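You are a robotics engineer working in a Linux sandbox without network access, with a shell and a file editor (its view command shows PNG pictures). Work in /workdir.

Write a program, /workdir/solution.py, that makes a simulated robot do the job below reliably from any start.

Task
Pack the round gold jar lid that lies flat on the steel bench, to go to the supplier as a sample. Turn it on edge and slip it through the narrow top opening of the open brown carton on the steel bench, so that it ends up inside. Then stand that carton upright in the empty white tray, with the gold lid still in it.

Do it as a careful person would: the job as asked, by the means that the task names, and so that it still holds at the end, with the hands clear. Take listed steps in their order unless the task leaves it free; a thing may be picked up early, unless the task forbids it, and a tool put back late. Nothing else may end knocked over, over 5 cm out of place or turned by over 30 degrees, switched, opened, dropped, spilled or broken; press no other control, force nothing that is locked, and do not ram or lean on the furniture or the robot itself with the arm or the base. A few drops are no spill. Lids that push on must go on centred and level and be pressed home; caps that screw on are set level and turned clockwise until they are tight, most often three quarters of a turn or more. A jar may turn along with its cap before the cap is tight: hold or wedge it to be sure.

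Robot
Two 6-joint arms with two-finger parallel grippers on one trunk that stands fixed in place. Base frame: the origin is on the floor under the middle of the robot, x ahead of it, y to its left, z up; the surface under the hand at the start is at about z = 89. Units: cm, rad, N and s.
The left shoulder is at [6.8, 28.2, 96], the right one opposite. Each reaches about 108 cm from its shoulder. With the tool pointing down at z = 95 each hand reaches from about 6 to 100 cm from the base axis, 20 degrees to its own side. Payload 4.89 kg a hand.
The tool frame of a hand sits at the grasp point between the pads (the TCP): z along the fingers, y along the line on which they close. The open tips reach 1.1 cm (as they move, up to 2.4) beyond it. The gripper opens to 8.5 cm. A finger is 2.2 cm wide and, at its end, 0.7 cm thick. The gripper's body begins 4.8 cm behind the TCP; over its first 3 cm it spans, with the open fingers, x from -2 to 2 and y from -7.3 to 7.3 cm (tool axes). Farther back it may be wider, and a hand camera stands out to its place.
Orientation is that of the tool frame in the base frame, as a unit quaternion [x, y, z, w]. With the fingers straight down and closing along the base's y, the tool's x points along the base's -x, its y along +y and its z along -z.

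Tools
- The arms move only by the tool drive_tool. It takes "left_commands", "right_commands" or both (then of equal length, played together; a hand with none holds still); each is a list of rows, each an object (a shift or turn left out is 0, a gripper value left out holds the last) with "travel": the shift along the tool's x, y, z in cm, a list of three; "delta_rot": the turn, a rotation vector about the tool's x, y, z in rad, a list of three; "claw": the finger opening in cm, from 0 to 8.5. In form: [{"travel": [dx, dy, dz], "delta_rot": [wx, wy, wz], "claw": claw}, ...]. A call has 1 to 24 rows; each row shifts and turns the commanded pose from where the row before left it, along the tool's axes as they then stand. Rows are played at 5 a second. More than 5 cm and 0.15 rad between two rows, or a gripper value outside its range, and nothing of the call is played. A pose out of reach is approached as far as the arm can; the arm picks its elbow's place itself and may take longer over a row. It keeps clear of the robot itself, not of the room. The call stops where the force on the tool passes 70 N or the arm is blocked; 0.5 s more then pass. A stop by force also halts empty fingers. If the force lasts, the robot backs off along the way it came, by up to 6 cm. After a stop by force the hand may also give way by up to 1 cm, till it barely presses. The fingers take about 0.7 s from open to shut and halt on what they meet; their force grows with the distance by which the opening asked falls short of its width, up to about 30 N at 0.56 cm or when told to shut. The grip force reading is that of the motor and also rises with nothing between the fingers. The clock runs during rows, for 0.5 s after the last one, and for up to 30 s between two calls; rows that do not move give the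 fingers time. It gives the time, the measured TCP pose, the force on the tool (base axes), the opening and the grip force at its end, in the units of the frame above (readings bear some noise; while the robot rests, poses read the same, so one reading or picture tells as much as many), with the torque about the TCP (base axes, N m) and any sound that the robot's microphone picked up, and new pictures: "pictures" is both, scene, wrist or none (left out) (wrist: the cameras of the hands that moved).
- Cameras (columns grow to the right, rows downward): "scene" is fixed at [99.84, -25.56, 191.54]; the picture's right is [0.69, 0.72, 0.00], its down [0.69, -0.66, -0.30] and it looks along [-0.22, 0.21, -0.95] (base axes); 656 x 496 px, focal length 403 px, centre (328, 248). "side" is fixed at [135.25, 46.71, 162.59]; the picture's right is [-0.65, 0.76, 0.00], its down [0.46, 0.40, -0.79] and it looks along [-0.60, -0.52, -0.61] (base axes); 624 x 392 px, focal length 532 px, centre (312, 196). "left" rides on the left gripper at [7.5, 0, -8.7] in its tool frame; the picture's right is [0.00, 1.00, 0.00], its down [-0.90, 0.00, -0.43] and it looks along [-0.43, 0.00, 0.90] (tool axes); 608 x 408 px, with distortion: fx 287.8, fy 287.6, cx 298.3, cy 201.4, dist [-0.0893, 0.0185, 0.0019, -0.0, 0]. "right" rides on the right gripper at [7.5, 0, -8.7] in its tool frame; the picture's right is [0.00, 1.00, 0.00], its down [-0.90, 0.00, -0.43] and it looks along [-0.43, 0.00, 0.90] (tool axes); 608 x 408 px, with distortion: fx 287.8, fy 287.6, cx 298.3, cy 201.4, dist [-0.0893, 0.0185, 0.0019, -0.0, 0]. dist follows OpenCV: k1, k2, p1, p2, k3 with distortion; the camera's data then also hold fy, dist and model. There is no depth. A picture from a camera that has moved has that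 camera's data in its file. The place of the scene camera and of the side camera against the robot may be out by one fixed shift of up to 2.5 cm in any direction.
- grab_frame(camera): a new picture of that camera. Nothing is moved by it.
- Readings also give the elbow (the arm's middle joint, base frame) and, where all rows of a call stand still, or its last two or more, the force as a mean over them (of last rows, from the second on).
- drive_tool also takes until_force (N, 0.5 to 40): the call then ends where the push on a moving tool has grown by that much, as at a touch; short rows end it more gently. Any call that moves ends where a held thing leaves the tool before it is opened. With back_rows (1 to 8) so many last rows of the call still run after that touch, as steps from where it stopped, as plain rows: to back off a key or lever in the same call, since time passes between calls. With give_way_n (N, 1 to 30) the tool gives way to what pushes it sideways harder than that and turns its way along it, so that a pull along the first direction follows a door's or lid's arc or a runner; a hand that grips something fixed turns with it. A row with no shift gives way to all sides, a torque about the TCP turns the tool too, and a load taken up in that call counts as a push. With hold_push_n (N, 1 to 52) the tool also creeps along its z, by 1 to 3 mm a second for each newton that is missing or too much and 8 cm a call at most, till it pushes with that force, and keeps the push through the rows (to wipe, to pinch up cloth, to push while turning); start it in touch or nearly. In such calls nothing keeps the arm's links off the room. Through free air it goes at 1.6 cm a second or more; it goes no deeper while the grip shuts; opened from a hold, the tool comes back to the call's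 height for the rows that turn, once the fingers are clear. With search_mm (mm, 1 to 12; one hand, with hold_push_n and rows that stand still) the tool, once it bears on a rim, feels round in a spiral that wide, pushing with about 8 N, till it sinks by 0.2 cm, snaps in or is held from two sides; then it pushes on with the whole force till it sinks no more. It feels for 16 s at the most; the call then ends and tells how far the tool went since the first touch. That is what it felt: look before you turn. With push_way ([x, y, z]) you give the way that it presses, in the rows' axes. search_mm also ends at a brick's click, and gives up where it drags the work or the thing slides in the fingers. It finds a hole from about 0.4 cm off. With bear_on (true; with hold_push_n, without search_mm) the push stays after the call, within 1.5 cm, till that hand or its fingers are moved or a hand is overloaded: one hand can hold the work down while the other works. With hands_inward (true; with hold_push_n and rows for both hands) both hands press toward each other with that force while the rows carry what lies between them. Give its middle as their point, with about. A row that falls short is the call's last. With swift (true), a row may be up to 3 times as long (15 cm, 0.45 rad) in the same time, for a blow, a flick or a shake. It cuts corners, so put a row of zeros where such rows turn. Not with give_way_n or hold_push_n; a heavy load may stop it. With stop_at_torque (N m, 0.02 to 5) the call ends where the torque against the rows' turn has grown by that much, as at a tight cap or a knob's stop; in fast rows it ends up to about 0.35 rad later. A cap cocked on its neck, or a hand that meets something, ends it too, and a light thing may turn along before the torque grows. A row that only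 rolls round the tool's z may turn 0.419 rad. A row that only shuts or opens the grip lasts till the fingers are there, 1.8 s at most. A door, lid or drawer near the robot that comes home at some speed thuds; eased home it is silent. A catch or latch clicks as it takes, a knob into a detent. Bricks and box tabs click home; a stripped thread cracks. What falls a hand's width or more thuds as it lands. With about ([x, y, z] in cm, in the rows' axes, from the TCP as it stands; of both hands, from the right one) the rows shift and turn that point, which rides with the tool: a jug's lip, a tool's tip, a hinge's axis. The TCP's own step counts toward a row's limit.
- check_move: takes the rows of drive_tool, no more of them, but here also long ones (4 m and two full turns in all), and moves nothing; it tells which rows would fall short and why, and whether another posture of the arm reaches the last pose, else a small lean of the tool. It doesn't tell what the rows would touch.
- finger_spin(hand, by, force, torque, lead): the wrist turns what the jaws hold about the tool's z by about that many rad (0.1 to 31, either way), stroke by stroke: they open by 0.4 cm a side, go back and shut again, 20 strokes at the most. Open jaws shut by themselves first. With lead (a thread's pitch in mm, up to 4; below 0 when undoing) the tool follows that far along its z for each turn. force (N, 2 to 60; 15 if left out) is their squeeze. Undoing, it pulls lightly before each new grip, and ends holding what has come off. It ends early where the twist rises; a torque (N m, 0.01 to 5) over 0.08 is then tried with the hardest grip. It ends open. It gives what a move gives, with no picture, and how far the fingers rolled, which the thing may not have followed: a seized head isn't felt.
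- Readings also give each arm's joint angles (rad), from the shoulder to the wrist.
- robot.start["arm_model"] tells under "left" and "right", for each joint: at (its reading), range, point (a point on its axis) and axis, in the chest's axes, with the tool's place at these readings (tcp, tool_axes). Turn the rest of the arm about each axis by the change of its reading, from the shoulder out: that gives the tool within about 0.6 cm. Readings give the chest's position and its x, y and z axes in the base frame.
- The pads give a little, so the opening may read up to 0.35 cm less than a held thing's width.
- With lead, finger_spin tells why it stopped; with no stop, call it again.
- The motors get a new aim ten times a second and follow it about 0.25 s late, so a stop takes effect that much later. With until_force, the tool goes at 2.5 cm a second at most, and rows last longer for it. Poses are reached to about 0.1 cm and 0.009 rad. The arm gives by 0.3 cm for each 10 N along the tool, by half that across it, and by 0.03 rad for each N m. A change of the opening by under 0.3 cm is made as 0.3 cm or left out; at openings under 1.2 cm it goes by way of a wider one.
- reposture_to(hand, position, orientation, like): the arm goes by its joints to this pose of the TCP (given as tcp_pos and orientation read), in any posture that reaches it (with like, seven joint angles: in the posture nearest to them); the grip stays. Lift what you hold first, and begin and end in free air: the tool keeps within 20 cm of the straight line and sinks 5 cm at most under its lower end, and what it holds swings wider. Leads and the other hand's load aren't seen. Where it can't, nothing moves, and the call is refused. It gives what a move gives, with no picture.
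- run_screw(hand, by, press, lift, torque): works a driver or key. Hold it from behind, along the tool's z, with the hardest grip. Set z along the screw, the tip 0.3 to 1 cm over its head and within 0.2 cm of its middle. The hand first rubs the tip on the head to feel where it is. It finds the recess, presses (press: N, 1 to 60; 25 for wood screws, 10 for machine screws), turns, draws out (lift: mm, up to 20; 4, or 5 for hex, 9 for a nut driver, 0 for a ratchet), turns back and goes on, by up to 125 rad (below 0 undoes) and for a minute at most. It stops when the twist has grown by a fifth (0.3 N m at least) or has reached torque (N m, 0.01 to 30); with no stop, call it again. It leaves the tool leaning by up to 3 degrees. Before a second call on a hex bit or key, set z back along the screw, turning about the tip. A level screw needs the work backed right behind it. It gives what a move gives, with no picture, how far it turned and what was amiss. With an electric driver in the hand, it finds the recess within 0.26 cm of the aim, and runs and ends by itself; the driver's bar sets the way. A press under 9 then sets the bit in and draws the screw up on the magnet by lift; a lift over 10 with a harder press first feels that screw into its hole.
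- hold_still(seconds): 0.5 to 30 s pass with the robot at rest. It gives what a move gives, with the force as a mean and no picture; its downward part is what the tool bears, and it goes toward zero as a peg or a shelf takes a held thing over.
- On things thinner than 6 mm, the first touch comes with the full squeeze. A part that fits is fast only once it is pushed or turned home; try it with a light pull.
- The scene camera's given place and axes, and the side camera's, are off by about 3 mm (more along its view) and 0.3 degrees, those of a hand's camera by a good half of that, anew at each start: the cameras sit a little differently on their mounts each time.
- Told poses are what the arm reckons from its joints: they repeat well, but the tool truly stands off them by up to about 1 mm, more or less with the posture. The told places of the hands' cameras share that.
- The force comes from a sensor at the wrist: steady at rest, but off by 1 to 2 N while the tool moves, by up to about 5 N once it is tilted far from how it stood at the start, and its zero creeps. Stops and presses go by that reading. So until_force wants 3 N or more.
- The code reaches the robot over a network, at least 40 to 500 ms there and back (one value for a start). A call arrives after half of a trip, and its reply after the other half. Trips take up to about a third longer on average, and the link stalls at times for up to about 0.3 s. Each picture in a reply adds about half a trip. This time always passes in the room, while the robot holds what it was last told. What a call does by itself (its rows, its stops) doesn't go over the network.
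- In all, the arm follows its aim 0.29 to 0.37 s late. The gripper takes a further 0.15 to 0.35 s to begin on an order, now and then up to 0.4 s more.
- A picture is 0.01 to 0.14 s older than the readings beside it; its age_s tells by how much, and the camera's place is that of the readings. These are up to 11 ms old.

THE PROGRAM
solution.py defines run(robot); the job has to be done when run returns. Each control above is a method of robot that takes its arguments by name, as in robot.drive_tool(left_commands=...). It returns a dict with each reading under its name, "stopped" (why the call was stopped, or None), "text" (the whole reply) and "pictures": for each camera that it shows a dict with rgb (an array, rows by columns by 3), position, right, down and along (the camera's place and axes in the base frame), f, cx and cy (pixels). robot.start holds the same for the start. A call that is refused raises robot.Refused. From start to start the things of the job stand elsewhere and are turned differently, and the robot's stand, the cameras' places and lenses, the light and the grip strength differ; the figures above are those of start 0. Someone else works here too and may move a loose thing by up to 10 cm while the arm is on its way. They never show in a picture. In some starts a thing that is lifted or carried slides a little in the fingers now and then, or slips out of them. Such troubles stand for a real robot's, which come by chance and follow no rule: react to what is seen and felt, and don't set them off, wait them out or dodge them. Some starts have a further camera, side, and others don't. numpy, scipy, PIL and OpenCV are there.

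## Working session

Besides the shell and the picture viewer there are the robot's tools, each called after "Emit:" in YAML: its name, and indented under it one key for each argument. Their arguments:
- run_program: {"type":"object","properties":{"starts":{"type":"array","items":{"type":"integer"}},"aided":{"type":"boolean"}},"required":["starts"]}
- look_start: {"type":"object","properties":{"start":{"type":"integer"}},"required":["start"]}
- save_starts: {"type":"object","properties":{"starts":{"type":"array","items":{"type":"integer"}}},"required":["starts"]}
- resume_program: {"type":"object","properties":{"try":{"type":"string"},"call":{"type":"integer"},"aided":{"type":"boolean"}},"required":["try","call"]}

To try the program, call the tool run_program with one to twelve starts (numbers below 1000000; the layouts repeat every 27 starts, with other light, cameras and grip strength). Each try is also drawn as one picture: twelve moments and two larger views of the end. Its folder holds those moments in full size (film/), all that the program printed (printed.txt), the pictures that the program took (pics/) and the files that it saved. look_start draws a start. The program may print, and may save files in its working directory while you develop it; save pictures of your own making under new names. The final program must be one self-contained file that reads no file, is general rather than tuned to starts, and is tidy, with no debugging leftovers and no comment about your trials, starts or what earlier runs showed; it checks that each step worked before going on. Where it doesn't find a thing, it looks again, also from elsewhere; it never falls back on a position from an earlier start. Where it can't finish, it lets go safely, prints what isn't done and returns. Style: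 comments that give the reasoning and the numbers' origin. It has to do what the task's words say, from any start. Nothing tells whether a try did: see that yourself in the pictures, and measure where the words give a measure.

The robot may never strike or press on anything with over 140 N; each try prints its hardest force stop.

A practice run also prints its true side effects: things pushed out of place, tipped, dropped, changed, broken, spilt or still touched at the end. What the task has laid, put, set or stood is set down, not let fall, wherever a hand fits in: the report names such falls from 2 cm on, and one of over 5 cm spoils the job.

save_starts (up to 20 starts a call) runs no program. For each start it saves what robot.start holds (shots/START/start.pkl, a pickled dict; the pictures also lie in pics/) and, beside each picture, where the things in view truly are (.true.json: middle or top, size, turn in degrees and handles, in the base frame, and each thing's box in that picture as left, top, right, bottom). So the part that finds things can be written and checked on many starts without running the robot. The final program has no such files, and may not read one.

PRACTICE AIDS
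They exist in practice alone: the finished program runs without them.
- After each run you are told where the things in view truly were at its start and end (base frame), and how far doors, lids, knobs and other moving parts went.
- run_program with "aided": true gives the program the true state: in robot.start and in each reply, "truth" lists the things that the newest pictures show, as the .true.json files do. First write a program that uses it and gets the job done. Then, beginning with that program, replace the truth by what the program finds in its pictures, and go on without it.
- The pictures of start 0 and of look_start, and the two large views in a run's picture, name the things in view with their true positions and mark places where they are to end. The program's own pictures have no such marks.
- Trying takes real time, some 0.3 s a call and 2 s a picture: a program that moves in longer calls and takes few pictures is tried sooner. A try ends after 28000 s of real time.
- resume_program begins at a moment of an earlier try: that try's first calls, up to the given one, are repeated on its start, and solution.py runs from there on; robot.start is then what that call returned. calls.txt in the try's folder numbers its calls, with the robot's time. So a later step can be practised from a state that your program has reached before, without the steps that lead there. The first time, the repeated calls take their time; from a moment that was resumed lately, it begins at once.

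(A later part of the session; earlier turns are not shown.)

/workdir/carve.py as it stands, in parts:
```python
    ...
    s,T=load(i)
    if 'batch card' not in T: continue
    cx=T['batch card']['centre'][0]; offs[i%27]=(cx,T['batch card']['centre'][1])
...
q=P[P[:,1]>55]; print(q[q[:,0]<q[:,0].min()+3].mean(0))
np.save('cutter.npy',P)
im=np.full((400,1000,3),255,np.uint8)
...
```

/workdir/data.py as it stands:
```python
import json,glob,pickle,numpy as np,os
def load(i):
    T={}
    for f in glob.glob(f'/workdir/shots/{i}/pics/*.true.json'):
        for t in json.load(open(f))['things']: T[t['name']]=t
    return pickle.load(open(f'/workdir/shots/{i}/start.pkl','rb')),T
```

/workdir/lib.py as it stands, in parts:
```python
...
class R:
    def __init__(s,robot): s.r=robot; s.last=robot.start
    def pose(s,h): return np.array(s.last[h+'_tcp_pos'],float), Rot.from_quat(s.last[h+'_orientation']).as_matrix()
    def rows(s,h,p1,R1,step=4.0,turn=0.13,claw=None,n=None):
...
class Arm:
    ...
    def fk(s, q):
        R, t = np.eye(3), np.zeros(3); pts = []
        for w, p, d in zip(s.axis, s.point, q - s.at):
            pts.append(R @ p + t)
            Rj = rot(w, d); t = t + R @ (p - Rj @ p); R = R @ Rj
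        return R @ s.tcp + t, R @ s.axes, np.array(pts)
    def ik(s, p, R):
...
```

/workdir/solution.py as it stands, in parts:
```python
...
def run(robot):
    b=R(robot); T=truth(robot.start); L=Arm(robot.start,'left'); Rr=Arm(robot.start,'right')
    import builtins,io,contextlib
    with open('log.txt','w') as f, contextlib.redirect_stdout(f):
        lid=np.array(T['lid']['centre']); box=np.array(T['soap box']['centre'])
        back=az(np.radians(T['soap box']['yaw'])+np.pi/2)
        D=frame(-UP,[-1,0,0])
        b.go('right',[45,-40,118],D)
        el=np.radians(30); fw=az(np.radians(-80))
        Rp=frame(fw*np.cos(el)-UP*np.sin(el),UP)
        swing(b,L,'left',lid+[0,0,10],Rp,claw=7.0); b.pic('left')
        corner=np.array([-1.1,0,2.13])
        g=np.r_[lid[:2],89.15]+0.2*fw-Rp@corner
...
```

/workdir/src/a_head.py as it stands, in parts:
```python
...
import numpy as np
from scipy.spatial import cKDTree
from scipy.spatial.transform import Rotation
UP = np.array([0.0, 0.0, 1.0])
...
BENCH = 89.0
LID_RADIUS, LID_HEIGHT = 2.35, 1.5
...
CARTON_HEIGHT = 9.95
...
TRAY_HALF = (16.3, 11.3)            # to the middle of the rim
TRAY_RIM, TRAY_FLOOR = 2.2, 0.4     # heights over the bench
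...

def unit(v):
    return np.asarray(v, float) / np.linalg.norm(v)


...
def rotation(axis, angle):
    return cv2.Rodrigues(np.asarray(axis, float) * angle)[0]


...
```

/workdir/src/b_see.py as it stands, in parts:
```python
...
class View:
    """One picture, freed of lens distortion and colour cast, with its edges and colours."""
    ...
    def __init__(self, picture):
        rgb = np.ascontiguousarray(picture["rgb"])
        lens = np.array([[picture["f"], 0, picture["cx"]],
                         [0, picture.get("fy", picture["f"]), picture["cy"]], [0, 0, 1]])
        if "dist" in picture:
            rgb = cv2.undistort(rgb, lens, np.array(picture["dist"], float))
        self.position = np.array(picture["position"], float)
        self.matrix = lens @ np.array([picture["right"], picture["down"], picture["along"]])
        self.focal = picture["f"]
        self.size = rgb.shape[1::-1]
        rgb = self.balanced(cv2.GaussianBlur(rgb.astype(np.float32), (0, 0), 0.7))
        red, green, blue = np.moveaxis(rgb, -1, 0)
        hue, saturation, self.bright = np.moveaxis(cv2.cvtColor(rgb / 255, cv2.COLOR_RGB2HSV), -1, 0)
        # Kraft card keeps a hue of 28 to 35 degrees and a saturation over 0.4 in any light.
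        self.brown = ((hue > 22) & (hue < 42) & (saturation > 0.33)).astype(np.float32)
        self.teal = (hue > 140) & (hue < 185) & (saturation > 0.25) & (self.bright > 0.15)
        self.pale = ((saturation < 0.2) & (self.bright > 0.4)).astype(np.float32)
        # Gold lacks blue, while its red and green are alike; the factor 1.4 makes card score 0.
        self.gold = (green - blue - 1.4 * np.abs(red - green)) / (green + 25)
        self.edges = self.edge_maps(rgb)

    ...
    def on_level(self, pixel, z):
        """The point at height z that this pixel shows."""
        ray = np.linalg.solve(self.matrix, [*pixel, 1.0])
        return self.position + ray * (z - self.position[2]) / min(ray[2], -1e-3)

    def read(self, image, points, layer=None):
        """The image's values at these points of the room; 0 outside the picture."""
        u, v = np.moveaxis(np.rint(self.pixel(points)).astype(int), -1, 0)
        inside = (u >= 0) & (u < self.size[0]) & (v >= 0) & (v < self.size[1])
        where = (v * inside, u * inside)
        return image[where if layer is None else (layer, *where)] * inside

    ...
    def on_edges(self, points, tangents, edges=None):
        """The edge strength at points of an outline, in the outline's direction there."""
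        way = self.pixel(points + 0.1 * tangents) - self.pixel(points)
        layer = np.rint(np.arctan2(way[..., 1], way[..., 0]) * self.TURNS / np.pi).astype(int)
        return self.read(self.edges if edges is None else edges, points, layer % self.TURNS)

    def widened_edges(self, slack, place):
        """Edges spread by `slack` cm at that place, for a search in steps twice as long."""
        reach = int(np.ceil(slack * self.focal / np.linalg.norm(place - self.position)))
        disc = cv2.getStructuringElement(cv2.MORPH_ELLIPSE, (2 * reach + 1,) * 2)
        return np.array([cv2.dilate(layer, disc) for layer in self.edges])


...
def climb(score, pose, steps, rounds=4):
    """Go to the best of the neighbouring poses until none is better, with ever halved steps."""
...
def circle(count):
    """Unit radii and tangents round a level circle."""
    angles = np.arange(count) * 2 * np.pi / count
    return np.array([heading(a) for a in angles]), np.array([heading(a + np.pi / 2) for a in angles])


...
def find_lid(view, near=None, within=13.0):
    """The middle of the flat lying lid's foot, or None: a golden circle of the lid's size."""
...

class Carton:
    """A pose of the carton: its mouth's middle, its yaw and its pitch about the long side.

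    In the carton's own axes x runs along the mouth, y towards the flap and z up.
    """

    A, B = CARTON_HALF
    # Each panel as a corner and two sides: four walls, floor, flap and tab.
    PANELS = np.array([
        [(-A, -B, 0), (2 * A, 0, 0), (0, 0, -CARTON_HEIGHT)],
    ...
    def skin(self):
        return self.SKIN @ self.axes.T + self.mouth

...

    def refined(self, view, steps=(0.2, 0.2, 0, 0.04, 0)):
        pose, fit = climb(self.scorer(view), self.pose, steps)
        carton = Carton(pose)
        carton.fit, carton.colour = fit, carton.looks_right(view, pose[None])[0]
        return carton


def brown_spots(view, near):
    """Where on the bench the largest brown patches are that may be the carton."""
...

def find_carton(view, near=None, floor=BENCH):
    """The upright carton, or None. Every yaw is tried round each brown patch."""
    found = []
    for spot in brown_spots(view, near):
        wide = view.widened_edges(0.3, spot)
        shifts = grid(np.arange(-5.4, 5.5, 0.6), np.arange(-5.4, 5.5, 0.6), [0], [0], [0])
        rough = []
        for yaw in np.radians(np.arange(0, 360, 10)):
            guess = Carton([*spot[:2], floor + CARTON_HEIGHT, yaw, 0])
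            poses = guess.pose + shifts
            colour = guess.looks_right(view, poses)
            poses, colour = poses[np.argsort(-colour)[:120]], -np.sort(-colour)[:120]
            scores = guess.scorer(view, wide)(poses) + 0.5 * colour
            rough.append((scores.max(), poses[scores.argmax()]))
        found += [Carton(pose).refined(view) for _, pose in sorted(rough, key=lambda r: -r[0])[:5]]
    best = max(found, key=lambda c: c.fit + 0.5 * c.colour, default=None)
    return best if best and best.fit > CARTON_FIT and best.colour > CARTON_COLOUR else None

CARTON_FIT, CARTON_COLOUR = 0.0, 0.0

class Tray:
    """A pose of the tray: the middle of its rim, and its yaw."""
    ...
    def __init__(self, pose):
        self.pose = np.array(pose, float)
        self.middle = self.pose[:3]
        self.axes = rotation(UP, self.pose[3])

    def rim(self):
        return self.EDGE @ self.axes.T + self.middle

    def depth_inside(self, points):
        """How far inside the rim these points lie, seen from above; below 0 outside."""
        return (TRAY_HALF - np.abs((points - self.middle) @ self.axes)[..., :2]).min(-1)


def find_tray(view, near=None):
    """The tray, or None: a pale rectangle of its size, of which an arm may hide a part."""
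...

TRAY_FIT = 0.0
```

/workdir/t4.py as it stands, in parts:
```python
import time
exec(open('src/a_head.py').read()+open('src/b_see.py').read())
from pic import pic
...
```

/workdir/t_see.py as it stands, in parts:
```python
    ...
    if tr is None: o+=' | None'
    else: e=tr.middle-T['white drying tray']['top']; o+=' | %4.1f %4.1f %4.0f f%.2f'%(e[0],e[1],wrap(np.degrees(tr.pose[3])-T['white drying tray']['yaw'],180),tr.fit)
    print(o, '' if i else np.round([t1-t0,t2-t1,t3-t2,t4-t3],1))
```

```bash
cd /workdir && python3 - <<'E'
import re
s=open('src/a_head.py').read()
i=s.index('def unit(v)')
s=s[:i]+'''class Setback(Exception):
    """A step did not work out; the job goes on from a new look at the bench."""


def length(v):
    return np.linalg.norm(v, axis=-1)


def unit(v):
    return v / length(v)[..., None]


def heading(angle):
    """The level unit vector at this angle from the base's x."""
    return np.stack([np.cos(angle), np.sin(angle), np.zeros_like(angle)], -1)


def wrapped(angle):
    return (angle + np.pi) % (2 * np.pi) - np.pi


def grid(*axes):
    """All combinations of the values given for each coordinate, one in a row."""
    return np.stack(np.meshgrid(*axes, indexing="ij"), -1).reshape(-1, len(axes))


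'''
open('src/a_head.py','w').write(s)

s=open('src/b_see.py').read()
s=s.replace('''    return np.array([heading(a) for a in angles]), np.array([heading(a + np.pi / 2) for a in angles])''','''    return heading(angles), heading(angles + np.pi / 2)''')
s=s.replace("self.axes = rotation(UP, self.pose[3])",'self.axes = Rotation.from_euler("Z", self.pose[3]).as_matrix()')
s=s.replace('''    def widened_edges(self, slack, place):
        """Edges spread by `slack` cm at that place, for a search in steps twice as long."""
        reach = int(np.ceil(slack * self.focal / np.linalg.norm(place - self.position)))
        disc = cv2.getStructuringElement(cv2.MORPH_ELLIPSE, (2 * reach + 1,) * 2)
        return np.array([cv2.dilate(layer, disc) for layer in self.edges])
''','''    def widened(self, image, slack, place):
        """The image's high values spread by as much as `slack` cm cover at that place."""
        reach = int(np.ceil(slack * self.focal / length(place - self.position)))
        return cv2.dilate(image, cv2.getStructuringElement(cv2.MORPH_ELLIPSE, (2 * reach + 1,) * 2))

    def widened_edges(self, slack, place):
        """The edges for a rough search in steps of twice the slack."""
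        return np.array([self.widened(layer, slack, place) for layer in self.edges])
''')
s=s.replace('''        self.position = np.array(picture["position"], float)
''','''        self.position = np.array(picture["position"], float)
        # Only the hand cameras have a distortion; the fixed ones may stand 2.5 cm off their given place.
        self.doubt = 0.3 if "dist" in picture else 2.5
''')
s=s.replace('''class Carton:
''','''def lid_in_hand(view, pose):
    """The held lid's middle in the tool's frame, and its tilt from the way it was taken.

    Its face shows whole, and of its lower edge the half towards the camera.
    """
    radii, tangents = circle(32)
    near = radii[:, 0] < -0.5
    points = np.vstack([radii * (LID_RADIUS - 0.05) + UP * 0.5, radii[near] * LID_RADIUS - UP * 0.75])
    tangents = np.vstack([tangents, tangents[near]])
    axes = tool_axes(pose)

    def score(guesses, edges=None):
        middles = pose[:3] + guesses[:, :3] @ axes.T
        turns = Rotation.from_euler("ZY", np.column_stack(
            [np.full(len(guesses), pose[3]), LID_PITCH - pose[4] + guesses[:, 3]])).as_matrix()
        turns = turns.transpose(0, 2, 1)
        return view.on_edges(middles[:, None] + points @ turns, tangents @ turns, edges).mean(1)

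    shifts = np.arange(-1.2, 1.3, 0.15)
    guesses = grid(shifts, [0], shifts, np.arange(-0.6, 0.7, 0.15)) + (*LID_IN_HAND, 0)
    rough = score(guesses, view.widened_edges(0.08, pose[:3]))
    found = [climb(score, guess, (0.08, 0.08, 0.08, 0.08), 2) for guess in guesses[np.argsort(-rough)[:5]]]
    best, fit = max(found, key=lambda f: f[1])
    return best[:3], best[3], fit


class Carton:
''')
s=s.replace('''    def refined(self, view''','''    def gold_inside(self, view):
        """The golden area, in cm2, that shows through the mouth."""
        points = grid(np.arange(-3.1, 3.1, 0.05), np.arange(-1.5, 1.5, 0.05), [0]) @ self.axes.T + self.mouth
        return (view.read(view.gold, points) > 0.08).sum() * 0.05 ** 2

    def refined(self, view''')
s=s.replace('''def find_carton(view, near=None, floor=BENCH):
    """The upright carton, or None. Every yaw is tried round each brown patch."""
    found = []
    for spot in brown_spots(view, near):
''','''def find_carton(view, tray, last=None):
    """The upright carton, or None. Every yaw is tried round each brown patch near its last place."""
    found = [last.refined(view)] if last else []
    for spot in brown_spots(view, last.mouth if last else None):
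        floor = floor_at(spot, tray)
''')
s=s.replace("CARTON_FIT, CARTON_COLOUR = 0.0, 0.0","CARTON_FIT, CARTON_COLOUR = 0.28, 0.45")
s=s.replace("TRAY_FIT = 0.0",'''TRAY_FIT = 0.35


def floor_at(place, tray):
    """The height of what a thing stands on at this place."""
    return BENCH + (TRAY_FLOOR if tray and tray.depth_inside(place) > 0 else 0)


def find_cutter(views):
    """Points that fill the teal soap cutter, whose loops arch over the bench near the lid.

    A point counts if it is teal in two views, and in no other view shows something bright behind it.
    """
    points = grid(np.arange(50, 115, 1.2), np.arange(-60, 80, 1.2), np.arange(BENCH + 1, BENCH + 40, 1.2))
    votes, free = 0, False
    for view in views:
        if view.teal.any():
            place = view.on_level(np.argwhere(view.teal).mean(0)[::-1], BENCH + 15)
            teal = view.read(view.widened(view.teal.astype(np.uint8), view.doubt + 0.5, place), points)
            votes, free = votes + teal, free | (teal == 0) & (view.read(view.bright, points) > 0.3)
    return points[np.zeros(len(points), bool) | (votes >= 2) & ~np.asarray(free)]

''')
open('src/b_see.py','w').write(s)
E
cat > src/c_move.py <<'E'
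# ---------------------------------------------------------------- moving
#
# A hand's pose is (x, y, z, yaw, pitch): the jaws always close along a level line. Yaw is the
# heading of the camera's side. At pitch 0 the fingers point down; with a positive pitch they
# point towards the camera's side, so that the camera comes to ride on top.

# Room to spare, in cm: less than TIGHT rules a move out, more than ROOMY brings nothing.
TIGHT, ROOMY = 0.8, 3.5


def tool_axes(poses):
    """The tool's x, y and z as columns."""
    side, sin, cos = heading(poses[..., 3]), np.sin(poses[..., 4:]), np.cos(poses[..., 4:])
    return np.stack([side * cos + UP * sin, np.cross(side, UP), side * sin - UP * cos], -1)


def pose_for(place, point, yaw, pitch):
    """The pose that brings this point of the tool's frame to that place."""
    pose = np.array([*place, yaw, pitch])
    pose[:3] -= tool_axes(pose) @ point
    return pose


def raised(poses, by):
    return poses + (0, 0, by, 0, 0)


def drawn_back(poses, by):
    """Poses moved back along the fingers."""
    return poses - by * np.concatenate([tool_axes(poses)[..., 2], 0 * poses[..., 3:]], -1)


def sampled(waypoints, step=2.0, turn=0.1):
    """Poses on the straight lines through the waypoints, no more than step and turn apart."""
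    poses = [waypoints[0]]
    for a, b in zip(waypoints, waypoints[1:]):
        count = int(np.ceil(max(length((b - a)[:3]) / step, length((b - a)[3:]) / turn)))
        poses += list(np.linspace(a, b, count + 1)[1:])
    return np.array(poses)


def hand_balls(opening, load):
    """Balls (x, y, z, radius) in the tool's frame that cover the hand and what it holds."""
    half = opening / 2
    jaw = np.array([(0, half + 0.4, 0.6, 1.3), (0, half + 1.8, -3.2, 1.9), (0, 5.2, -6.8, 2.1)])
    body = [(0, 0, -7, 2.4), (-4.2, 0, -10.1, 2.4), (8.4, 0, -10.2, 2.6),       # palm, plug, camera
            (0, 0, -13, 4), (0, 0, -18, 4)]
    return np.vstack([jaw, jaw * (1, -1, 1, 1), body, *load])


class Hand:
    """One arm: where its links lie for a pose of the tool, and the calls that move it."""

    ARM_RADII = np.array([7.5, 6, 5.5, 5.5, 5.5, 5.5, 6, 5.5, 5.5, 5])      # elbow to wrist

    def __init__(self, robot, name):
        self.robot, self.name, self.reply = robot, name, robot.start
        self.load = []      # balls round the thing that it holds
        model, chest = robot.start["arm_model"][name], np.array(robot.start["chest position"])
        self.base, shoulder, _, elbow, wrist_1, wrist_2, _ = chest + model["point"]
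        across, fingers = np.array(model["axis"][1]), np.array(model["tool_axes"][2])
        self.hand_length = (chest + model["tcp"] - wrist_2) @ fingers
        wrist = chest + model["tcp"] - self.hand_length * fingers
        self.upper, self.fore, self.link = (length(np.cross(v, across)) for v in (
            elbow - shoulder, wrist_1 - elbow, wrist - wrist_1))
        self.offset = (wrist - self.base) @ across
        self.roll_limit = model["range"][6][1]
        # It waits high up on its own side, from where its camera overlooks the bench.
        self.park = np.array([54, 1.07 * self.base[1], BENCH + 39,
                              np.pi - 0.55 * np.sign(self.base[1]), -0.3])

    @property
    def opening(self):
        return self.reply[self.name + "_opening"]

    @property
    def axes(self):
        return Rotation.from_quat(self.reply[self.name + "_orientation"]).as_matrix()

    @property
    def pose(self):
        side, fingers = np.cross(UP, self.axes[:, 1]), self.axes[:, 2]
        return np.array([*self.reply[self.name + "_tcp_pos"], np.arctan2(side[1], side[0]),
                         np.arctan2(fingers @ side, -fingers[2])])

    def links(self, poses):
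        """The middles of the arm's balls, how far it is from full stretch, and the wrist's roll.

        Shoulder, elbow and first wrist joint turn in one upright plane, the wrist lies beside
        that plane by a fixed offset, and the elbow is up.
        """
        x, _, z = np.moveaxis(tool_axes(poses), -1, 0)
        wrist = poses[:, :3] - self.hand_length * z - self.base
        share = np.clip(self.offset / length(wrist[:, :2]), -1, 1)
        across = heading(np.arctan2(wrist[:, 1], wrist[:, 0]) + np.arccos(share))
        link = unit(np.cross(z, across))
        wrist_2 = wrist - self.link * link
        wrist_1 = wrist_2 - self.offset * across
        span = length(wrist_1)[:, None]
        along = np.clip((self.upper ** 2 + span ** 2 - self.fore ** 2) / (2 * span), 0, self.upper)
        elbow = (along * wrist_1 + np.sqrt(self.upper ** 2 - along ** 2) * np.cross(wrist_1, across)) / span
        middles = [elbow + (wrist_1 - elbow) * s for s in np.linspace(0, 1, 7)]
        middles += [(wrist_1 + wrist_2) / 2, wrist_2, wrist]
        roll = np.arctan2((z * np.cross(x, link)).sum(1), -(x * link).sum(1))
        return self.base + np.stack(middles, 1), self.upper + self.fore - span[:, 0], roll

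    def ease(self, poses, things, opening=8.5, load=None):
        """For each pose the least room, in cm: to the things, the bench, the own arm or a limit."""
        arm, stretch, roll = self.links(poses)
        balls = hand_balls(opening, self.load if load is None else load)
        hand = poses[:, None, :3] + balls[:, :3] @ tool_axes(poses).transpose(0, 2, 1)
        gaps = things.query(np.concatenate([arm, hand], 1), distance_upper_bound=15)[0]
        own = length(hand[:, :, None] - arm[:, None, :7]) - balls[:, 3:] - self.ARM_RADII[:7]
        return np.min([(gaps - np.append(self.ARM_RADII, balls[:, 3])).min(1),
                       (arm[..., 2] - self.ARM_RADII).min(1) - BENCH,
                       own.min((1, 2)) + 1,
                       1.3 * stretch,
                       15 * (self.roll_limit - np.abs(roll))], 0)

    def parked_surface(self):
        """Points on the parked arm, for the other arm to keep clear of."""
        balls = hand_balls(8.5, [])
        middles = np.vstack([self.links(self.park[None])[0][0],
                             self.park[:3] + balls[:, :3] @ tool_axes(self.park).T])
        radii = np.append(self.ARM_RADII, balls[:, 3]) + 2
        return (middles[:, None] + radii[:, None, None] * unit(grid(*[(-1, -0.3, 0.3, 1)] * 3))).reshape(-1, 3)

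    def route(self, start, goal, things, opening):
        """Waypoints from start to goal: the plainest way with room to spare, or None.

        Detours go higher, nearer to the shoulder, or turn with the fingers pointing down.
        """
        wanted = min(ROOMY, self.ease(np.array([start, goal]), things, opening).min() - 0.2)
        short = wrapped(goal[3] - start[3])
        best = (min(TIGHT, wanted), None)
        detours = [None, *itertools.product((0, 12), (0, 6, 14, 24), (1, 0))]
        for detour, turn in itertools.product(detours, (short, short - 2 * np.pi * np.sign(short))):
            way = np.array([start, goal])
            way[1, 3] = start[3] + turn
            if detour:
                nearer, higher, keep_pitch = detour
                above = way.copy()
                above[:, 2] = way[:, 2].max() + higher
                inner = above * (1, 1, 1, 1, keep_pitch)
                inner[:, :2] -= nearer * unit(inner[:, :2] - self.base[:2])
                way = np.array([way[0], above[0], *inner, above[1], way[1]] if not nearer
                               else [way[0], *inner, way[1]])
            ease = self.ease(sampled(way), things, opening).min()
            if ease >= wanted:
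                return way
            if ease > best[0]:
                best = (ease, way)
        return best[1]

    def drive(self, rows, **options):
        self.reply = self.robot.drive_tool(**{self.name + "_commands": rows}, **options)
        return self.reply["stopped"]

    def follow(self, waypoints, step=4.5, turn=0.13, opening=None, touch=None):
        """Go through the waypoints. With `touch` (N), tell whether a touch ended the move."""
        start = self.pose
        start[3] = waypoints[0][3] + wrapped(start[3] - waypoints[0][3])
        poses = sampled([start, *waypoints], step, turn)[1:]
        for first in range(0, len(poses), 24):
            rows, place, axes = [], self.pose[:3], self.axes
            for pose in poses[first:first + 24]:
                rows.append({"travel": ((pose[:3] - place) @ axes).tolist(),
                             "delta_rot": Rotation.from_matrix(axes.T @ tool_axes(pose)).as_rotvec().tolist()})
                place, axes = pose[:3], tool_axes(pose)
            if opening is not None:
                rows[0]["claw"] = opening
            stopped = self.drive(rows, **({"until_force": touch} if touch else {}))
            if stopped and touch and "force" in stopped:
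                return True
            # Poses are reached to 0.1 cm and 0.009 rad; long moves add a few times that.
            if stopped or length(self.pose[:3] - place) > 1.2 or np.abs(self.axes - axes).max() > 0.05:
                raise Setback(f"the {self.name} hand did not arrive: {stopped or 'out of reach'}")
        return False

    def grip(self, opening):
        self.drive([{"claw": opening}] * 3)


E
cat > src/d_job.py <<'E'
# ---------------------------------------------------------------- the job

CAMERA = np.array([7.5, 0, -8.7])               # in the tool's frame
# The lid is taken with the fingers 30 degrees below level: any lower, and the hand's plug
# would touch the bench. The pads' lower corners are then 0.15 over the bench, just past
# the lid's middle.
LID_PITCH = np.radians(60)
LID_IN_HAND = np.array([-0.68, 0, 1.66])
PAD_CORNERS = np.array([(-1.1, 0, 2.13), (1.1, 0, 2.13)])      # when shut on the lid
LID_OPENING = 7.0


def ranked(options):
    """The plans that have room, best first, from tuples of (ease, cost, plan)."""
    possible = [o for o in options if o[0] >= TIGHT]
    return [o[2] for o in sorted(possible, key=lambda o: o[1] - min(o[0], ROOMY))]


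def pick_poses(lid, yaw):
    """Where the hand looks at the lid, and where it grips it."""
    grip = pose_for(lid + UP * LID_HEIGHT / 2, LID_IN_HAND, yaw, LID_PITCH)
    return raised(grip, 8) - (*(3 * heading(yaw)), 0, 0), grip


def drop_pose(carton, side, lean, held=LID_IN_HAND):
    """The pose with the lid on edge in the mouth, and the fingertips 0.25 over the rim.

    The hand leans towards the flap (side 1) or away from it (side -1).
    """
    pose = pose_for(carton.mouth - 0.15 * side * carton.back, held, carton.pose[3] + side * np.pi / 2, -lean)
    tips = (pose[:3] + PAD_CORNERS @ tool_axes(pose).T)[:, 2].min()
    return raised(pose, carton.mouth[2] + 0.25 - tips)


def grip_pose(carton, side, lean):
    """The pose with the pads on the narrow walls, 2.4 under the rim, and the camera on that side.

    The hand may lean away from the flap, which adds reach where the flap is on the far side.
    """
    return np.array([*(carton.mouth - 2.4 * UP), carton.pose[3] + side * np.pi / 2, side * lean])


class Job:
    def __init__(self, robot):
        self.robot = robot
        self.hands = [Hand(robot, "left"), Hand(robot, "right")]
        self.lid = self.carton = self.tray = None
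        self.cutter = np.zeros((0, 3))
        self.lid_let_in = self.packed = False

    # Looking

    def view(self, camera):
        return View(self.robot.grab_frame(camera=camera)["pictures"][camera])

    def survey(self):
        """With both hands out of the way, find roughly where everything is."""
        for hand in self.hands:
            self.park(hand)
        views = [self.view(camera) for camera in ("scene", "left", "right", "side")
                 if camera in self.robot.start["pictures"]]
        scene, left, right, *side = views
        self.cutter = find_cutter(views)
        self.tray = first(find_tray(view) for view in (scene, right, left, *side))
        self.carton = first(find_carton(view, self.tray) for view in views)
        self.lid = first(find_lid(view) for view in views)
        if self.carton is None or self.tray is None:
            raise Setback("the carton or the tray is not to be seen")

    def see_carton(self, view):
        """Take the carton's pose from this view, and tell by how much its ends had been off."""
        carton = find_carton(view, self.tray, self.carton)
        if carton is None:
            raise Setback("the carton is no longer where it was")
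        moved = length(carton.skin() - self.carton.skin()).max()
        self.carton = carton
        return moved

    def inspect_carton(self):
        """Look straight down into the carton: where exactly is it, and is the lid in it?"""
        for _ in range(3):
            options = []
            for hand in self.hands:
                poses = np.array([pose_for(self.carton.mouth + 19 * UP, CAMERA, yaw, pitch)
                                  for yaw, pitch in grid(np.radians(range(0, 360, 15)), (0.15, 0.44))])
                options += [(ease, self.effort(hand, pose), (hand, pose))
                            for ease, pose in zip(hand.ease(poses, self.things(hand)), poses)]
            hand = self.go_to_first(ranked(options), 8.5, "look into the carton")[0]
            view = self.view(hand.name)
            if self.see_carton(view) < 3.5:
                self.packed = self.carton.gold_inside(view) > 0.15 or (self.lid_let_in and self.lid is None)
                return
        raise Setback("the carton does not keep its place")

    def in_tray(self):
        return self.tray.depth_inside(self.carton.mouth) > 4.5

    # Getting about

    def things(self, hand, carton=True, tray=True):
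        """What this hand has to keep clear of, as a tree of points."""
        clouds = [self.cutter] + [other.parked_surface() for other in self.hands if other is not hand]
        if carton and self.carton:
            clouds.append(self.carton.skin())
        if tray and self.tray:
            clouds.append(self.tray.rim())
        return cKDTree(np.vstack(clouds))

    def effort(self, hand, pose):
        """A cost of getting there, so small that it only decides between equally roomy plans."""
        shift = pose - hand.pose
        return 0.01 * length(shift[:3]) + 0.15 * abs(wrapped(shift[3]))

    def park(self, hand):
        if length(hand.pose[:3] - hand.park[:3]) > 2:
            way = hand.route(hand.pose, hand.park, self.things(hand), hand.opening)
            if way is None:
                raise Setback(f"the {hand.name} hand has no free way back")
            hand.follow(way)

    def go_to_first(self, plans, opening, purpose):
        """Go to the first pose of the first plan (hand, pose, ...) that has a way there."""
        for plan in plans[:12]:
            hand = plan[0]
            way = hand.route(hand.pose, plan[1], self.things(hand), opening or hand.opening)
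            if way is not None:
                for other in self.hands:
                    if other is not hand:
                        self.park(other)
                hand.follow(way, *((3.5, 0.12) if hand.load else ()), opening=opening)
                return plan
        raise Setback("no hand has room to " + purpose)

    # The lid

    def drop_plans(self, hand, carton, held=LID_IN_HAND):
        """Ways to put the lid in. At a lean of 30 degrees it hangs plumb; the flap allows 20."""
        options, things = [], self.things(hand, carton=False)
        for side, lean, cost in ((-1, 0.52, 0), (-1, 0.44, 0.1), (-1, 0.35, 0.3), (1, 0.35, 0.5)):
            pose = drop_pose(carton, side, lean, held)
            ease = hand.ease(sampled([raised(pose, 8.5), pose]), things, 5).min()
            options.append((ease, cost + self.effort(hand, pose), (hand, raised(pose, 8.5), side, lean)))
        return ranked(options)

    def pick_plans(self, carton):
        options = []
        for hand in self.hands:
            if self.drop_plans(hand, carton):
                things = cKDTree(np.vstack([self.things(hand, carton=False).data, carton.skin()]))
                for yaw in np.radians(range(0, 360, 8)):
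                    above, grip = pick_poses(self.lid, yaw)
                    ease = hand.ease(sampled([above, raised(grip, 2), grip, raised(grip, 8)]), things, LID_OPENING)
                    options.append((ease.min(), self.effort(hand, above), (hand, above, yaw)))
        return ranked(options)

    def see_lid(self, hand):
        lid = find_lid(self.view(hand.name), self.lid)
        if lid is None:
            raise Setback("the lid is no longer where it was")
        lid[2] = floor_at(lid, self.tray)
        moved, self.lid = length(lid - self.lid), lid
        return moved

    def pick_lid(self):
        for _ in range(5):
            hand, _, yaw = self.go_to_first(self.pick_plans(self.carton), LID_OPENING, "take the lid")
            if self.see_lid(hand) > 1:
                continue
            hand.follow([raised(pick_poses(self.lid, yaw)[1], 2)], 3)
            if self.see_lid(hand) < 0.8:
                break
            hand.follow([raised(hand.pose, 6)])
        else:
            raise Setback("the lid does not keep its place")
        # The open tips touch the bench 0.3 under the pose at which the shut ones just clear it.
        grip = pick_poses(self.lid, yaw)[1]
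        if not hand.follow([raised(grip, 0.4)], 0.5, touch=5):
            hand.follow([raised(grip, -1)], 0.2, touch=5)
        if abs(hand.pose[2] + 0.32 - grip[2]) > 0.55:
            raise Setback("the fingers did not meet the bench beside the lid")
        grip[2] = hand.pose[2] + 0.32
        hand.follow([grip])
        hand.grip(3.8)
        hand.load, self.lid = [(*LID_IN_HAND, 2.4)], None
        self.check_hold(hand, 2 * LID_RADIUS, "lid")
        hand.follow([raised(grip, 7)], 2)
        self.check_hold(hand, 2 * LID_RADIUS, "lid")
        return hand

    def check_hold(self, hand, width, name):
        if abs(hand.opening - width) > 0.3:
            hand.load = []
            raise Setback(f"the {name} is not between the fingers")

    def insert_lid(self, hand):
        held = LID_IN_HAND
        for _ in range(5):
            _, _, side, lean = self.go_to_first(self.drop_plans(hand, self.carton, held), None, "put the lid in")
            self.check_hold(hand, 2 * LID_RADIUS, "lid")
            view = self.view(hand.name)
            held, tilt, fit = lid_in_hand(view, hand.pose)
            if self.see_carton(view) > 1:
                continue
            hand.follow([raised(drop_pose(self.carton, side, lean, held), 3.2)], 2)
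            view = self.view(hand.name)
            held, tilt, fit = lid_in_hand(view, hand.pose)
            if self.see_carton(view) < 0.7:
                pose = drop_pose(self.carton, side, lean, held)
                if not hand.follow([raised(pose, 2), pose], 0.5, touch=4):
                    break
            hand.follow([raised(hand.pose, 6)], 2)
        else:
            raise Setback("the lid does not find the carton's mouth")
        self.check_hold(hand, 2 * LID_RADIUS, "lid")
        hand.grip(5.2)
        hand.load, self.lid_let_in = [], True
        hand.follow([raised(hand.pose, 8)], 2)

    # The carton

    def carry_plans(self, carton, spots, costs, yaws=np.radians(range(0, 360, 15))):
        """Ways to take this carton and stand it at one of the spots, turned as suits the arm."""
        options = []
        for hand, side, lean in itertools.product(self.hands, (-1, 1), (0, 0.26, 0.52)):
            things, grip = self.things(hand, False, False), grip_pose(carton, side, lean)
            at_grip = hand.ease(np.array([drawn_back(grip, 9), grip, raised(grip, CARRY)]), things).min()
            if at_grip < TIGHT:
                continue
            which, turn = grid(range(len(spots)), np.append(yaws, yaws[1:] - 2 * np.pi)).T
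            goals = np.tile(grip, (len(turn), 1))
            goals[:, :3] = spots[which.astype(int)] + (CARTON_HEIGHT - 2.4) * UP
            goals[:, 3] += turn
            ease = np.min([hand.ease(p, things) for p in (goals, raised(goals, CARRY), drawn_back(goals, 8))], 0)
            cost = costs[which.astype(int)] + 0.2 * np.abs(turn) + lean + 0.2 * (side > 0)
            for i in np.argsort(cost - np.minimum(ease, min(at_grip, ROOMY)))[:8]:
                load = [(*(depth * -UP @ tool_axes(grip)), 4.5) for depth in (0, 5)]
                way = hand.ease(raised(sampled([grip, goals[i]]), CARRY), things, 7.3, load).min()
                options.append((min(at_grip, ease[i], way), cost[i] + self.effort(hand, grip),
                                (hand, drawn_back(grip, 9), side, lean, goals[i])))
        return ranked(options)

    def tray_plans(self, carton):
        # The carton's corners lie 4.2 from its middle; 6.5 leaves 2.3 for the doubt about the tray.
        spots = grid(np.linspace(-9.6, 9.6, 9), np.linspace(-4.6, 4.6, 5), [TRAY_FLOOR - TRAY_RIM + 0.1])
        spots = spots @ self.tray.axes.T + self.tray.middle
        return self.carry_plans(carton, spots, 0.35 * (TRAY_HALF[1] - self.tray.depth_inside(spots))
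                                + 0.02 * length(spots - carton.mouth))

    def move_carton(self, plans):
        """`plans` gives the ways to carry the carton from where it was last seen."""
        for _ in range(5):
            hand, _, side, lean, goal = self.go_to_first(plans(self.carton), 8.5, "carry the carton")
            if self.see_carton(self.view(hand.name)) > 1:
                continue
            hand.follow([drawn_back(grip_pose(self.carton, side, lean), 5.5)], 2)
            if self.see_carton(self.view(hand.name)) < 0.7:
                grip = grip_pose(self.carton, side, lean)
                if not hand.follow([drawn_back(grip, 4.8), grip], 0.5, touch=4):
                    break
            hand.follow([drawn_back(hand.pose, 6)], 2)
        else:
            raise Setback("the fingers do not get round the carton")
        hand.grip(6.9)
        hand.load = [(0, 0, 3, 4.5)]
        self.check_hold(hand, 7.35, "carton")
        self.view(hand.name)
        hand.follow([raised(grip, CARRY)], 1.5)
        self.view(hand.name)
        hand.follow([raised(grip, CARRY), raised(goal, CARRY)], 2.2, 0.1)
        self.check_hold(hand, 7.35, "carton")
        self.view(hand.name)
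        if not hand.follow([raised(goal, -1)], 0.3, touch=4):
            raise Setback("the carton does not meet the tray")
        self.view(hand.name)
        hand.grip(8.5)
        hand.load = []
        self.carton = Carton([*goal[:2], goal[2] + 2.4, goal[3] - side * np.pi / 2, 0])
        hand.follow([drawn_back(hand.pose, 8)], 2)

    def shift_carton(self, helps):
        """Stand the carton on a free spot of the bench from which `helps` finds a way on."""
        corners = self.tray.rim()[:, :2]
        known = Delaunay(np.vstack([corners, self.carton.mouth[:2] + grid((-1, 1), (-1, 1)),
                                    *([] if self.lid is None else [self.lid[:2]])]))
        spots = grid(range(-24, 25, 6), range(-24, 25, 6), [0]) + (*self.carton.mouth[:2], BENCH)
        spots = spots[(known.find_simplex(spots[:, :2]) >= 0) & (self.tray.depth_inside(spots) < -7.5)]
        if self.lid is not None:
            spots = spots[length(spots - self.lid) > 10]
        for spot in sorted(spots, key=lambda s: length(s - self.carton.mouth)):
            for turn in np.radians((0, 45, -45, 90, -90, 135, -135, 180)):
                there = Carton([*spot[:2], BENCH + CARTON_HEIGHT, self.carton.pose[3] + turn, 0])

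                def plans(carton):
                    turn = (there.pose[3] - carton.pose[3]) % (2 * np.pi)
                    return self.carry_plans(carton, spot[None], np.zeros(1), np.array([turn, turn]))

                if plans(self.carton) and helps(there):
                    return self.move_carton(plans)
        raise Setback("there is no better place for the carton")

    def next_step(self):
        """Do what comes next, as judged from a look into the carton. True if nothing is left."""
        self.inspect_carton()
        if not self.packed:
            if self.lid is None:
                raise Setback("the lid is not to be seen")
            if self.pick_plans(self.carton):
                self.insert_lid(self.pick_lid())
            else:
                self.shift_carton(self.pick_plans)
        elif not self.in_tray():
            if self.tray_plans(self.carton):
                self.move_carton(self.tray_plans)
            else:
                self.shift_carton(self.tray_plans)
        else:
            return True
        return False

    def back_off(self):
        for hand in self.hands:
            if hand.pose[2] < BENCH + 17:
                hand.load = []
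                hand.follow([raised(hand.pose, 6)], 2)


CARRY = 4.4


def first(results):
    return next((r for r in results if r is not None), None)


def run(robot):
    job = Job(robot)
    for _ in range(6):
        try:
            job.back_off()
            job.survey()
            for _ in range(6):
                if job.next_step():
                    for hand in job.hands:
                        job.park(hand)
                    print("Done: the lid is in the carton, which stands in the tray.")
                    return
        except (Setback, robot.Refused) as trouble:
            print("Setback:", trouble)
    print("Not done.")
E
sed -i 's/from scipy.spatial import cKDTree/from scipy.spatial import Delaunay, cKDTree/' src/a_head.py
cat > build.sh <<'E'
#!/bin/bash
cd /workdir; cat src/a_head.py src/b_see.py src/c_move.py src/d_job.py > final.py
if [ "$1" = dev ]; then cat final.py src/z_dev.py > solution.py; elif [ "$1" = final ]; then cp final.py solution.py; fi
E
chmod +x build.sh; ./build.sh
cat > t_plan.py <<'E'
import sys,time
from final import *
from data import load
import lib
class Fake:
    def __init__(s,st): s.start=st
cut=np.load('cutter.npy')
def job_for(i):
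    s,T=load(i); j=Job(Fake(s))
    j.lid=np.r_[T['lid']['centre'][:2],89.]
    b=T['soap box']; j.carton=Carton([*b['centre'][:2],89+CARTON_HEIGHT,np.radians(b['yaw']),0])
    t=T['white drying tray']; j.tray=Tray([*t['top'][:2],91.1,np.radians(t['yaw']),0])
    card=next((load(k)[1]['batch card']['centre'] for k in (i,i+27) if k<39 and 'batch card' in load(k)[1]),None)
    j.cutter=cut+[card[0],card[1]+36,0] if card else cut+[64,0,0]
    for h in j.hands: put(h,h.park)
    return j,s
def put(h,p):
    h.reply=dict(h.reply); h.reply[h.name+'_tcp_pos']=p[:3]; h.reply[h.name+'_orientation']=Rotation.from_matrix(tool_axes(p)).as_quat()
if __name__=='__main__':
  j,s=job_for(0)
  for h in j.hands:
    A=lib.Arm(s,h.name)
    for p in (h.park,np.array([70,10,100,-1.4,1.05]),np.array([70,10,100,1.4,1.05]),np.array([75,0,105,2.5,-.4])):
        q=A.ik(p[:3],tool_axes(p)); pts=A.fk(q)[2]; m,st,roll=h.links(p[None])
        print(h.name,np.round(q,2),round(roll[0],2),np.round(m[0,0]-pts[2],1),np.round(m[0,6]-pts[3],1),np.round(m[0,8]-pts[4],1),h.ease(p[None],j.things(h)).round(1))
  for i in range(27):
    j,s=job_for(i); t0=time.time(); o=f'{i:2d} '
    P=j.pick_plans(j.carton)
    if P:
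        h,above,yaw=P[0]; g=pick_poses(j.lid,yaw)[1]; w=h.route(h.park,above,j.things(h),7)
        o+=f'{h.name} n{len(P)} yaw {np.degrees(wrapped(yaw)):.0f} e{h.ease(sampled([above,g]),j.things(h),7).min():.1f} way {None if w is None else len(w)} '
        put(h,raised(g,7)); h.load=[(*LID_IN_HAND,2.4)]; D=j.drop_plans(h,j.carton); w=h.route(h.pose,D[0][1],j.things(h),4.7); h.load=[]
        o+=f'drop n{len(D)} {D[0][2:]} way {None if w is None else (len(w),len(sampled(w,3.5,.12)),round(w[:,2].max()))} '; put(h,h.park)
    else: o+='NO PICK '
    t1=time.time(); C=j.tray_plans(j.carton)
    if C: h,a,side,lean,goal=C[0]; o+=f'| {h.name} n{len(C)} {side} {lean} depth {j.tray.depth_inside(goal[:3]):.1f} turn {np.degrees(goal[3]-a[3]):.0f} e{h.ease(np.array([a,goal,drawn_back(goal,8)]),j.things(h,False,False)).min():.1f}'
    else: o+='| NO CARRY'
    print(o,round(t1-t0,1),round(time.time()-t1,1))
E
python3 t_plan.py
```

```text
left [-0.48 -0.17  1.44  1.43  1.31 -1.01] 1.01 [-0.3  0.6 -0. ] [-0.3  0.6  0. ] [-0.  0. -0.] [10.]
left [-0.03  0.47  1.76  2.47  0.54  1.84] -1.84 [-0.   0.7 -0. ] [-0.   0.7 -0. ] [-0.  0. -0.] [2.5]
left [ 0.55  0.85  0.89  1.17  2.51 -0.9 ] 0.9 [ 0.4  0.6 -0. ] [ 0.4  0.6 -0. ] [-0.  0.  0.] [-1.7]
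left [ 0.35  0.56  1.23  2.17  1.46 -0.27] 0.27 [ 0.2  0.7 -0. ] [0.2 0.7 0. ] [-0.  0. -0.] [3.2]
right [-0.48 -0.17  1.44  1.43  1.31 -1.01] -1.01 [-0.3 -0.6  0. ] [-0.3 -0.6 -0. ] [0. 0. 0.] [10.]Traceback (most recent call last):
  File "/workdir/t_plan.py", line 24, in <module>
    q=A.ik(p[:3],tool_axes(p)); pts=A.fk(q)[2]; m,st,roll=h.links(p[None])
                                    ~~~~^^^
  File "/workdir/lib.py", line 53, in fk
    for w, p, d in zip(s.axis, s.point, q - s.at):
                                        ~~^~~~~~
TypeError: unsupported operand type(s) for -: 'NoneType' and 'float'
```

```bash
cd /workdir && sed -i 's/q=A.ik(p\[:3\],tool_axes(p)); pts/q=A.ik(p[:3],tool_axes(p))\n        if q is None: continue\n        pts/' t_plan.py && python3 t_plan.py
```

```text
left [-0.48 -0.17  1.44  1.43  1.31 -1.01] 1.01 [-0.3  0.6 -0. ] [-0.3  0.6  0. ] [-0.  0. -0.] [10.]
left [-0.03  0.47  1.76  2.47  0.54  1.84] -1.84 [-0.   0.7 -0. ] [-0.   0.7 -0. ] [-0.  0. -0.] [2.5]
left [ 0.55  0.85  0.89  1.17  2.51 -0.9 ] 0.9 [ 0.4  0.6 -0. ] [ 0.4  0.6 -0. ] [-0.  0.  0.] [-1.7]
left [ 0.35  0.56  1.23  2.17  1.46 -0.27] 0.27 [ 0.2  0.7 -0. ] [0.2 0.7 0. ] [-0.  0. -0.] [3.2]
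right [-0.48 -0.17  1.44  1.43  1.31 -1.01] -1.01 [-0.3 -0.6  0. ] [-0.3 -0.6 -0. ] [0. 0. 0.] [10.]
right [0.28 0.69 1.51 2.84 0.67 2.34] 2.34 [ 0.2 -0.7  0. ] [ 0.2 -0.7 -0. ] [0. 0. 0.] [2.4]
right [0.49 0.71 0.93 1.82 1.93 1.1 ] 1.1 [ 0.3 -0.6  0. ] [ 0.3 -0.6 -0. ] [0. 0. 0.] [3.2]
 0 left n8 yaw -80 e4.0 way 2 drop n1 (1, 0.35) way (4, 29, 110) | NO CARRY 0.2 0.6
 1 left n15 yaw -104 e3.9 way 2 drop n4 (1, 0.35) way (2, 18, 110) | right n75 1 0 depth 11.3 turn 0 e3.1 0.2 1.8
 2 left n15 yaw -112 e5.5 way 2 drop n4 (-1, 0.52) way (6, 43, 110) | right n38 1 0 depth 11.3 turn 0 e8.8 0.2 2.5
 3 left n11 yaw -88 e3.5 way 2 drop n4 (-1, 0.52) way (6, 28, 110) | right n42 -1 0.26 depth 11.3 turn 0 e4.8 0.2 2.7
 4 left n18 yaw -80 e4.6 way 2 drop n1 (1, 0.35) way (4, 35, 110) | right n32 -1 0 depth 11.3 turn 0 e6.3 0.3 0.4
 5 left n16 yaw -104 e3.9 way 2 drop n4 (-1, 0.52) way (6, 19, 110) | right n57 -1 0 depth 11.3 turn 0 e5.2 0.2 2.4
 6 left n15 yaw -88 e4.7 way 2 drop n1 (1, 0.35) way (4, 32, 110) | NO CARRY 0.3 1.5
 7 left n18 yaw -112 e5.8 way 2 drop n3 (-1, 0.52) way (6, 22, 110) | right n48 -1 0.26 depth 11.3 turn 0 e8.3 0.2 2.0
 8 left n21 yaw -104 e3.6 way 2 drop n4 (-1, 0.52) way (6, 43, 110) | right n91 1 0 depth 11.3 turn 0 e8.8 0.3 1.4
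 9 left n17 yaw -88 e3.8 way 2 drop n1 (1, 0.35) way (2, 15, 110) | right n25 1 0.26 depth 11.3 turn 105 e2.0 0.2 2.8
10 left n13 yaw -80 e4.2 way 2 drop n4 (-1, 0.52) way (6, 56, 110) | right n7 1 0.26 depth 11.3 turn -180 e3.9 0.2 2.2
11 left n19 yaw -104 e3.6 way 2 drop n1 (1, 0.35) way (4, 38, 110) | right n48 -1 0.26 depth 11.3 turn -15 e5.1 0.3 1.0
12 left n20 yaw -104 e3.6 way 2 drop n1 (1, 0.35) way (2, 18, 110) | right n76 1 0 depth 11.3 turn 0 e6.3 0.1 0.9
13 left n18 yaw -104 e3.7 way 2 drop n4 (-1, 0.52) way (6, 19, 110) | right n28 -1 0 depth 11.3 turn 0 e5.9 0.1 1.5
14 left n9 yaw -88 e3.8 way 2 drop n4 (-1, 0.52) way (6, 45, 110) | left n71 1 0 depth 11.3 turn 0 e5.9 0.1 0.9
15 left n17 yaw -88 e3.7 way 2 drop n3 (-1, 0.52) way (2, 21, 110) | right n52 -1 0 depth 11.3 turn 0 e4.3 0.1 1.3
16 left n23 yaw -128 e5.7 way 2 drop n4 (-1, 0.52) way (6, 37, 110) | right n8 1 0 depth 11.3 turn 0 e2.0 0.1 1.5
17 left n20 yaw -104 e3.9 way 2 drop n4 (-1, 0.52) way (6, 40, 110) | right n56 1 0 depth 11.3 turn 0 e5.8 0.3 3.2
18 left n16 yaw -104 e3.6 way 2 drop n4 (-1, 0.52) way (6, 19, 110) | right n43 -1 0.26 depth 11.3 turn 0 e4.7 0.2 2.1
19 left n19 yaw -104 e3.6 way 2 drop n4 (-1, 0.52) way (6, 39, 110) | right n94 1 0 depth 11.3 turn 0 e8.8 0.2 1.5
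20 left n23 yaw -104 e3.6 way 2 drop n4 (-1, 0.52) way (2, 26, 110) | right n64 -1 0 depth 11.3 turn 0 e6.4 0.1 1.4
21 NO PICK | left n48 -1 0.26 depth 11.3 turn 15 e3.9 0.1 0.9
22 left n24 yaw -112 e5.4 way 2 drop n4 (-1, 0.52) way (6, 34, 110) | right n65 1 0 depth 11.3 turn 0 e8.8 0.1 1.8
23 left n15 yaw -136 e4.7 way 2 drop n4 (-1, 0.52) way (6, 26, 110) | left n48 -1 0.26 depth 11.3 turn 0 e9.6 0.2 1.0
24 left n21 yaw -104 e3.6 way 2 drop n4 (-1, 0.52) way (6, 28, 110) | right n60 -1 0 depth 11.3 turn 0 e8.8 0.1 2.3
25 left n14 yaw -104 e3.8 way 2 drop n3 (-1, 0.52) way (6, 25, 110) | right n26 -1 0.52 depth 11.3 turn 0 e6.4 0.2 1.6
26 right n6 yaw -24 e2.8 way 2 drop n4 (-1, 0.44) way (4, 56, 110) | right n29 1 0.26 depth 9.0 turn 105 e4.3 0.1 1.9
```

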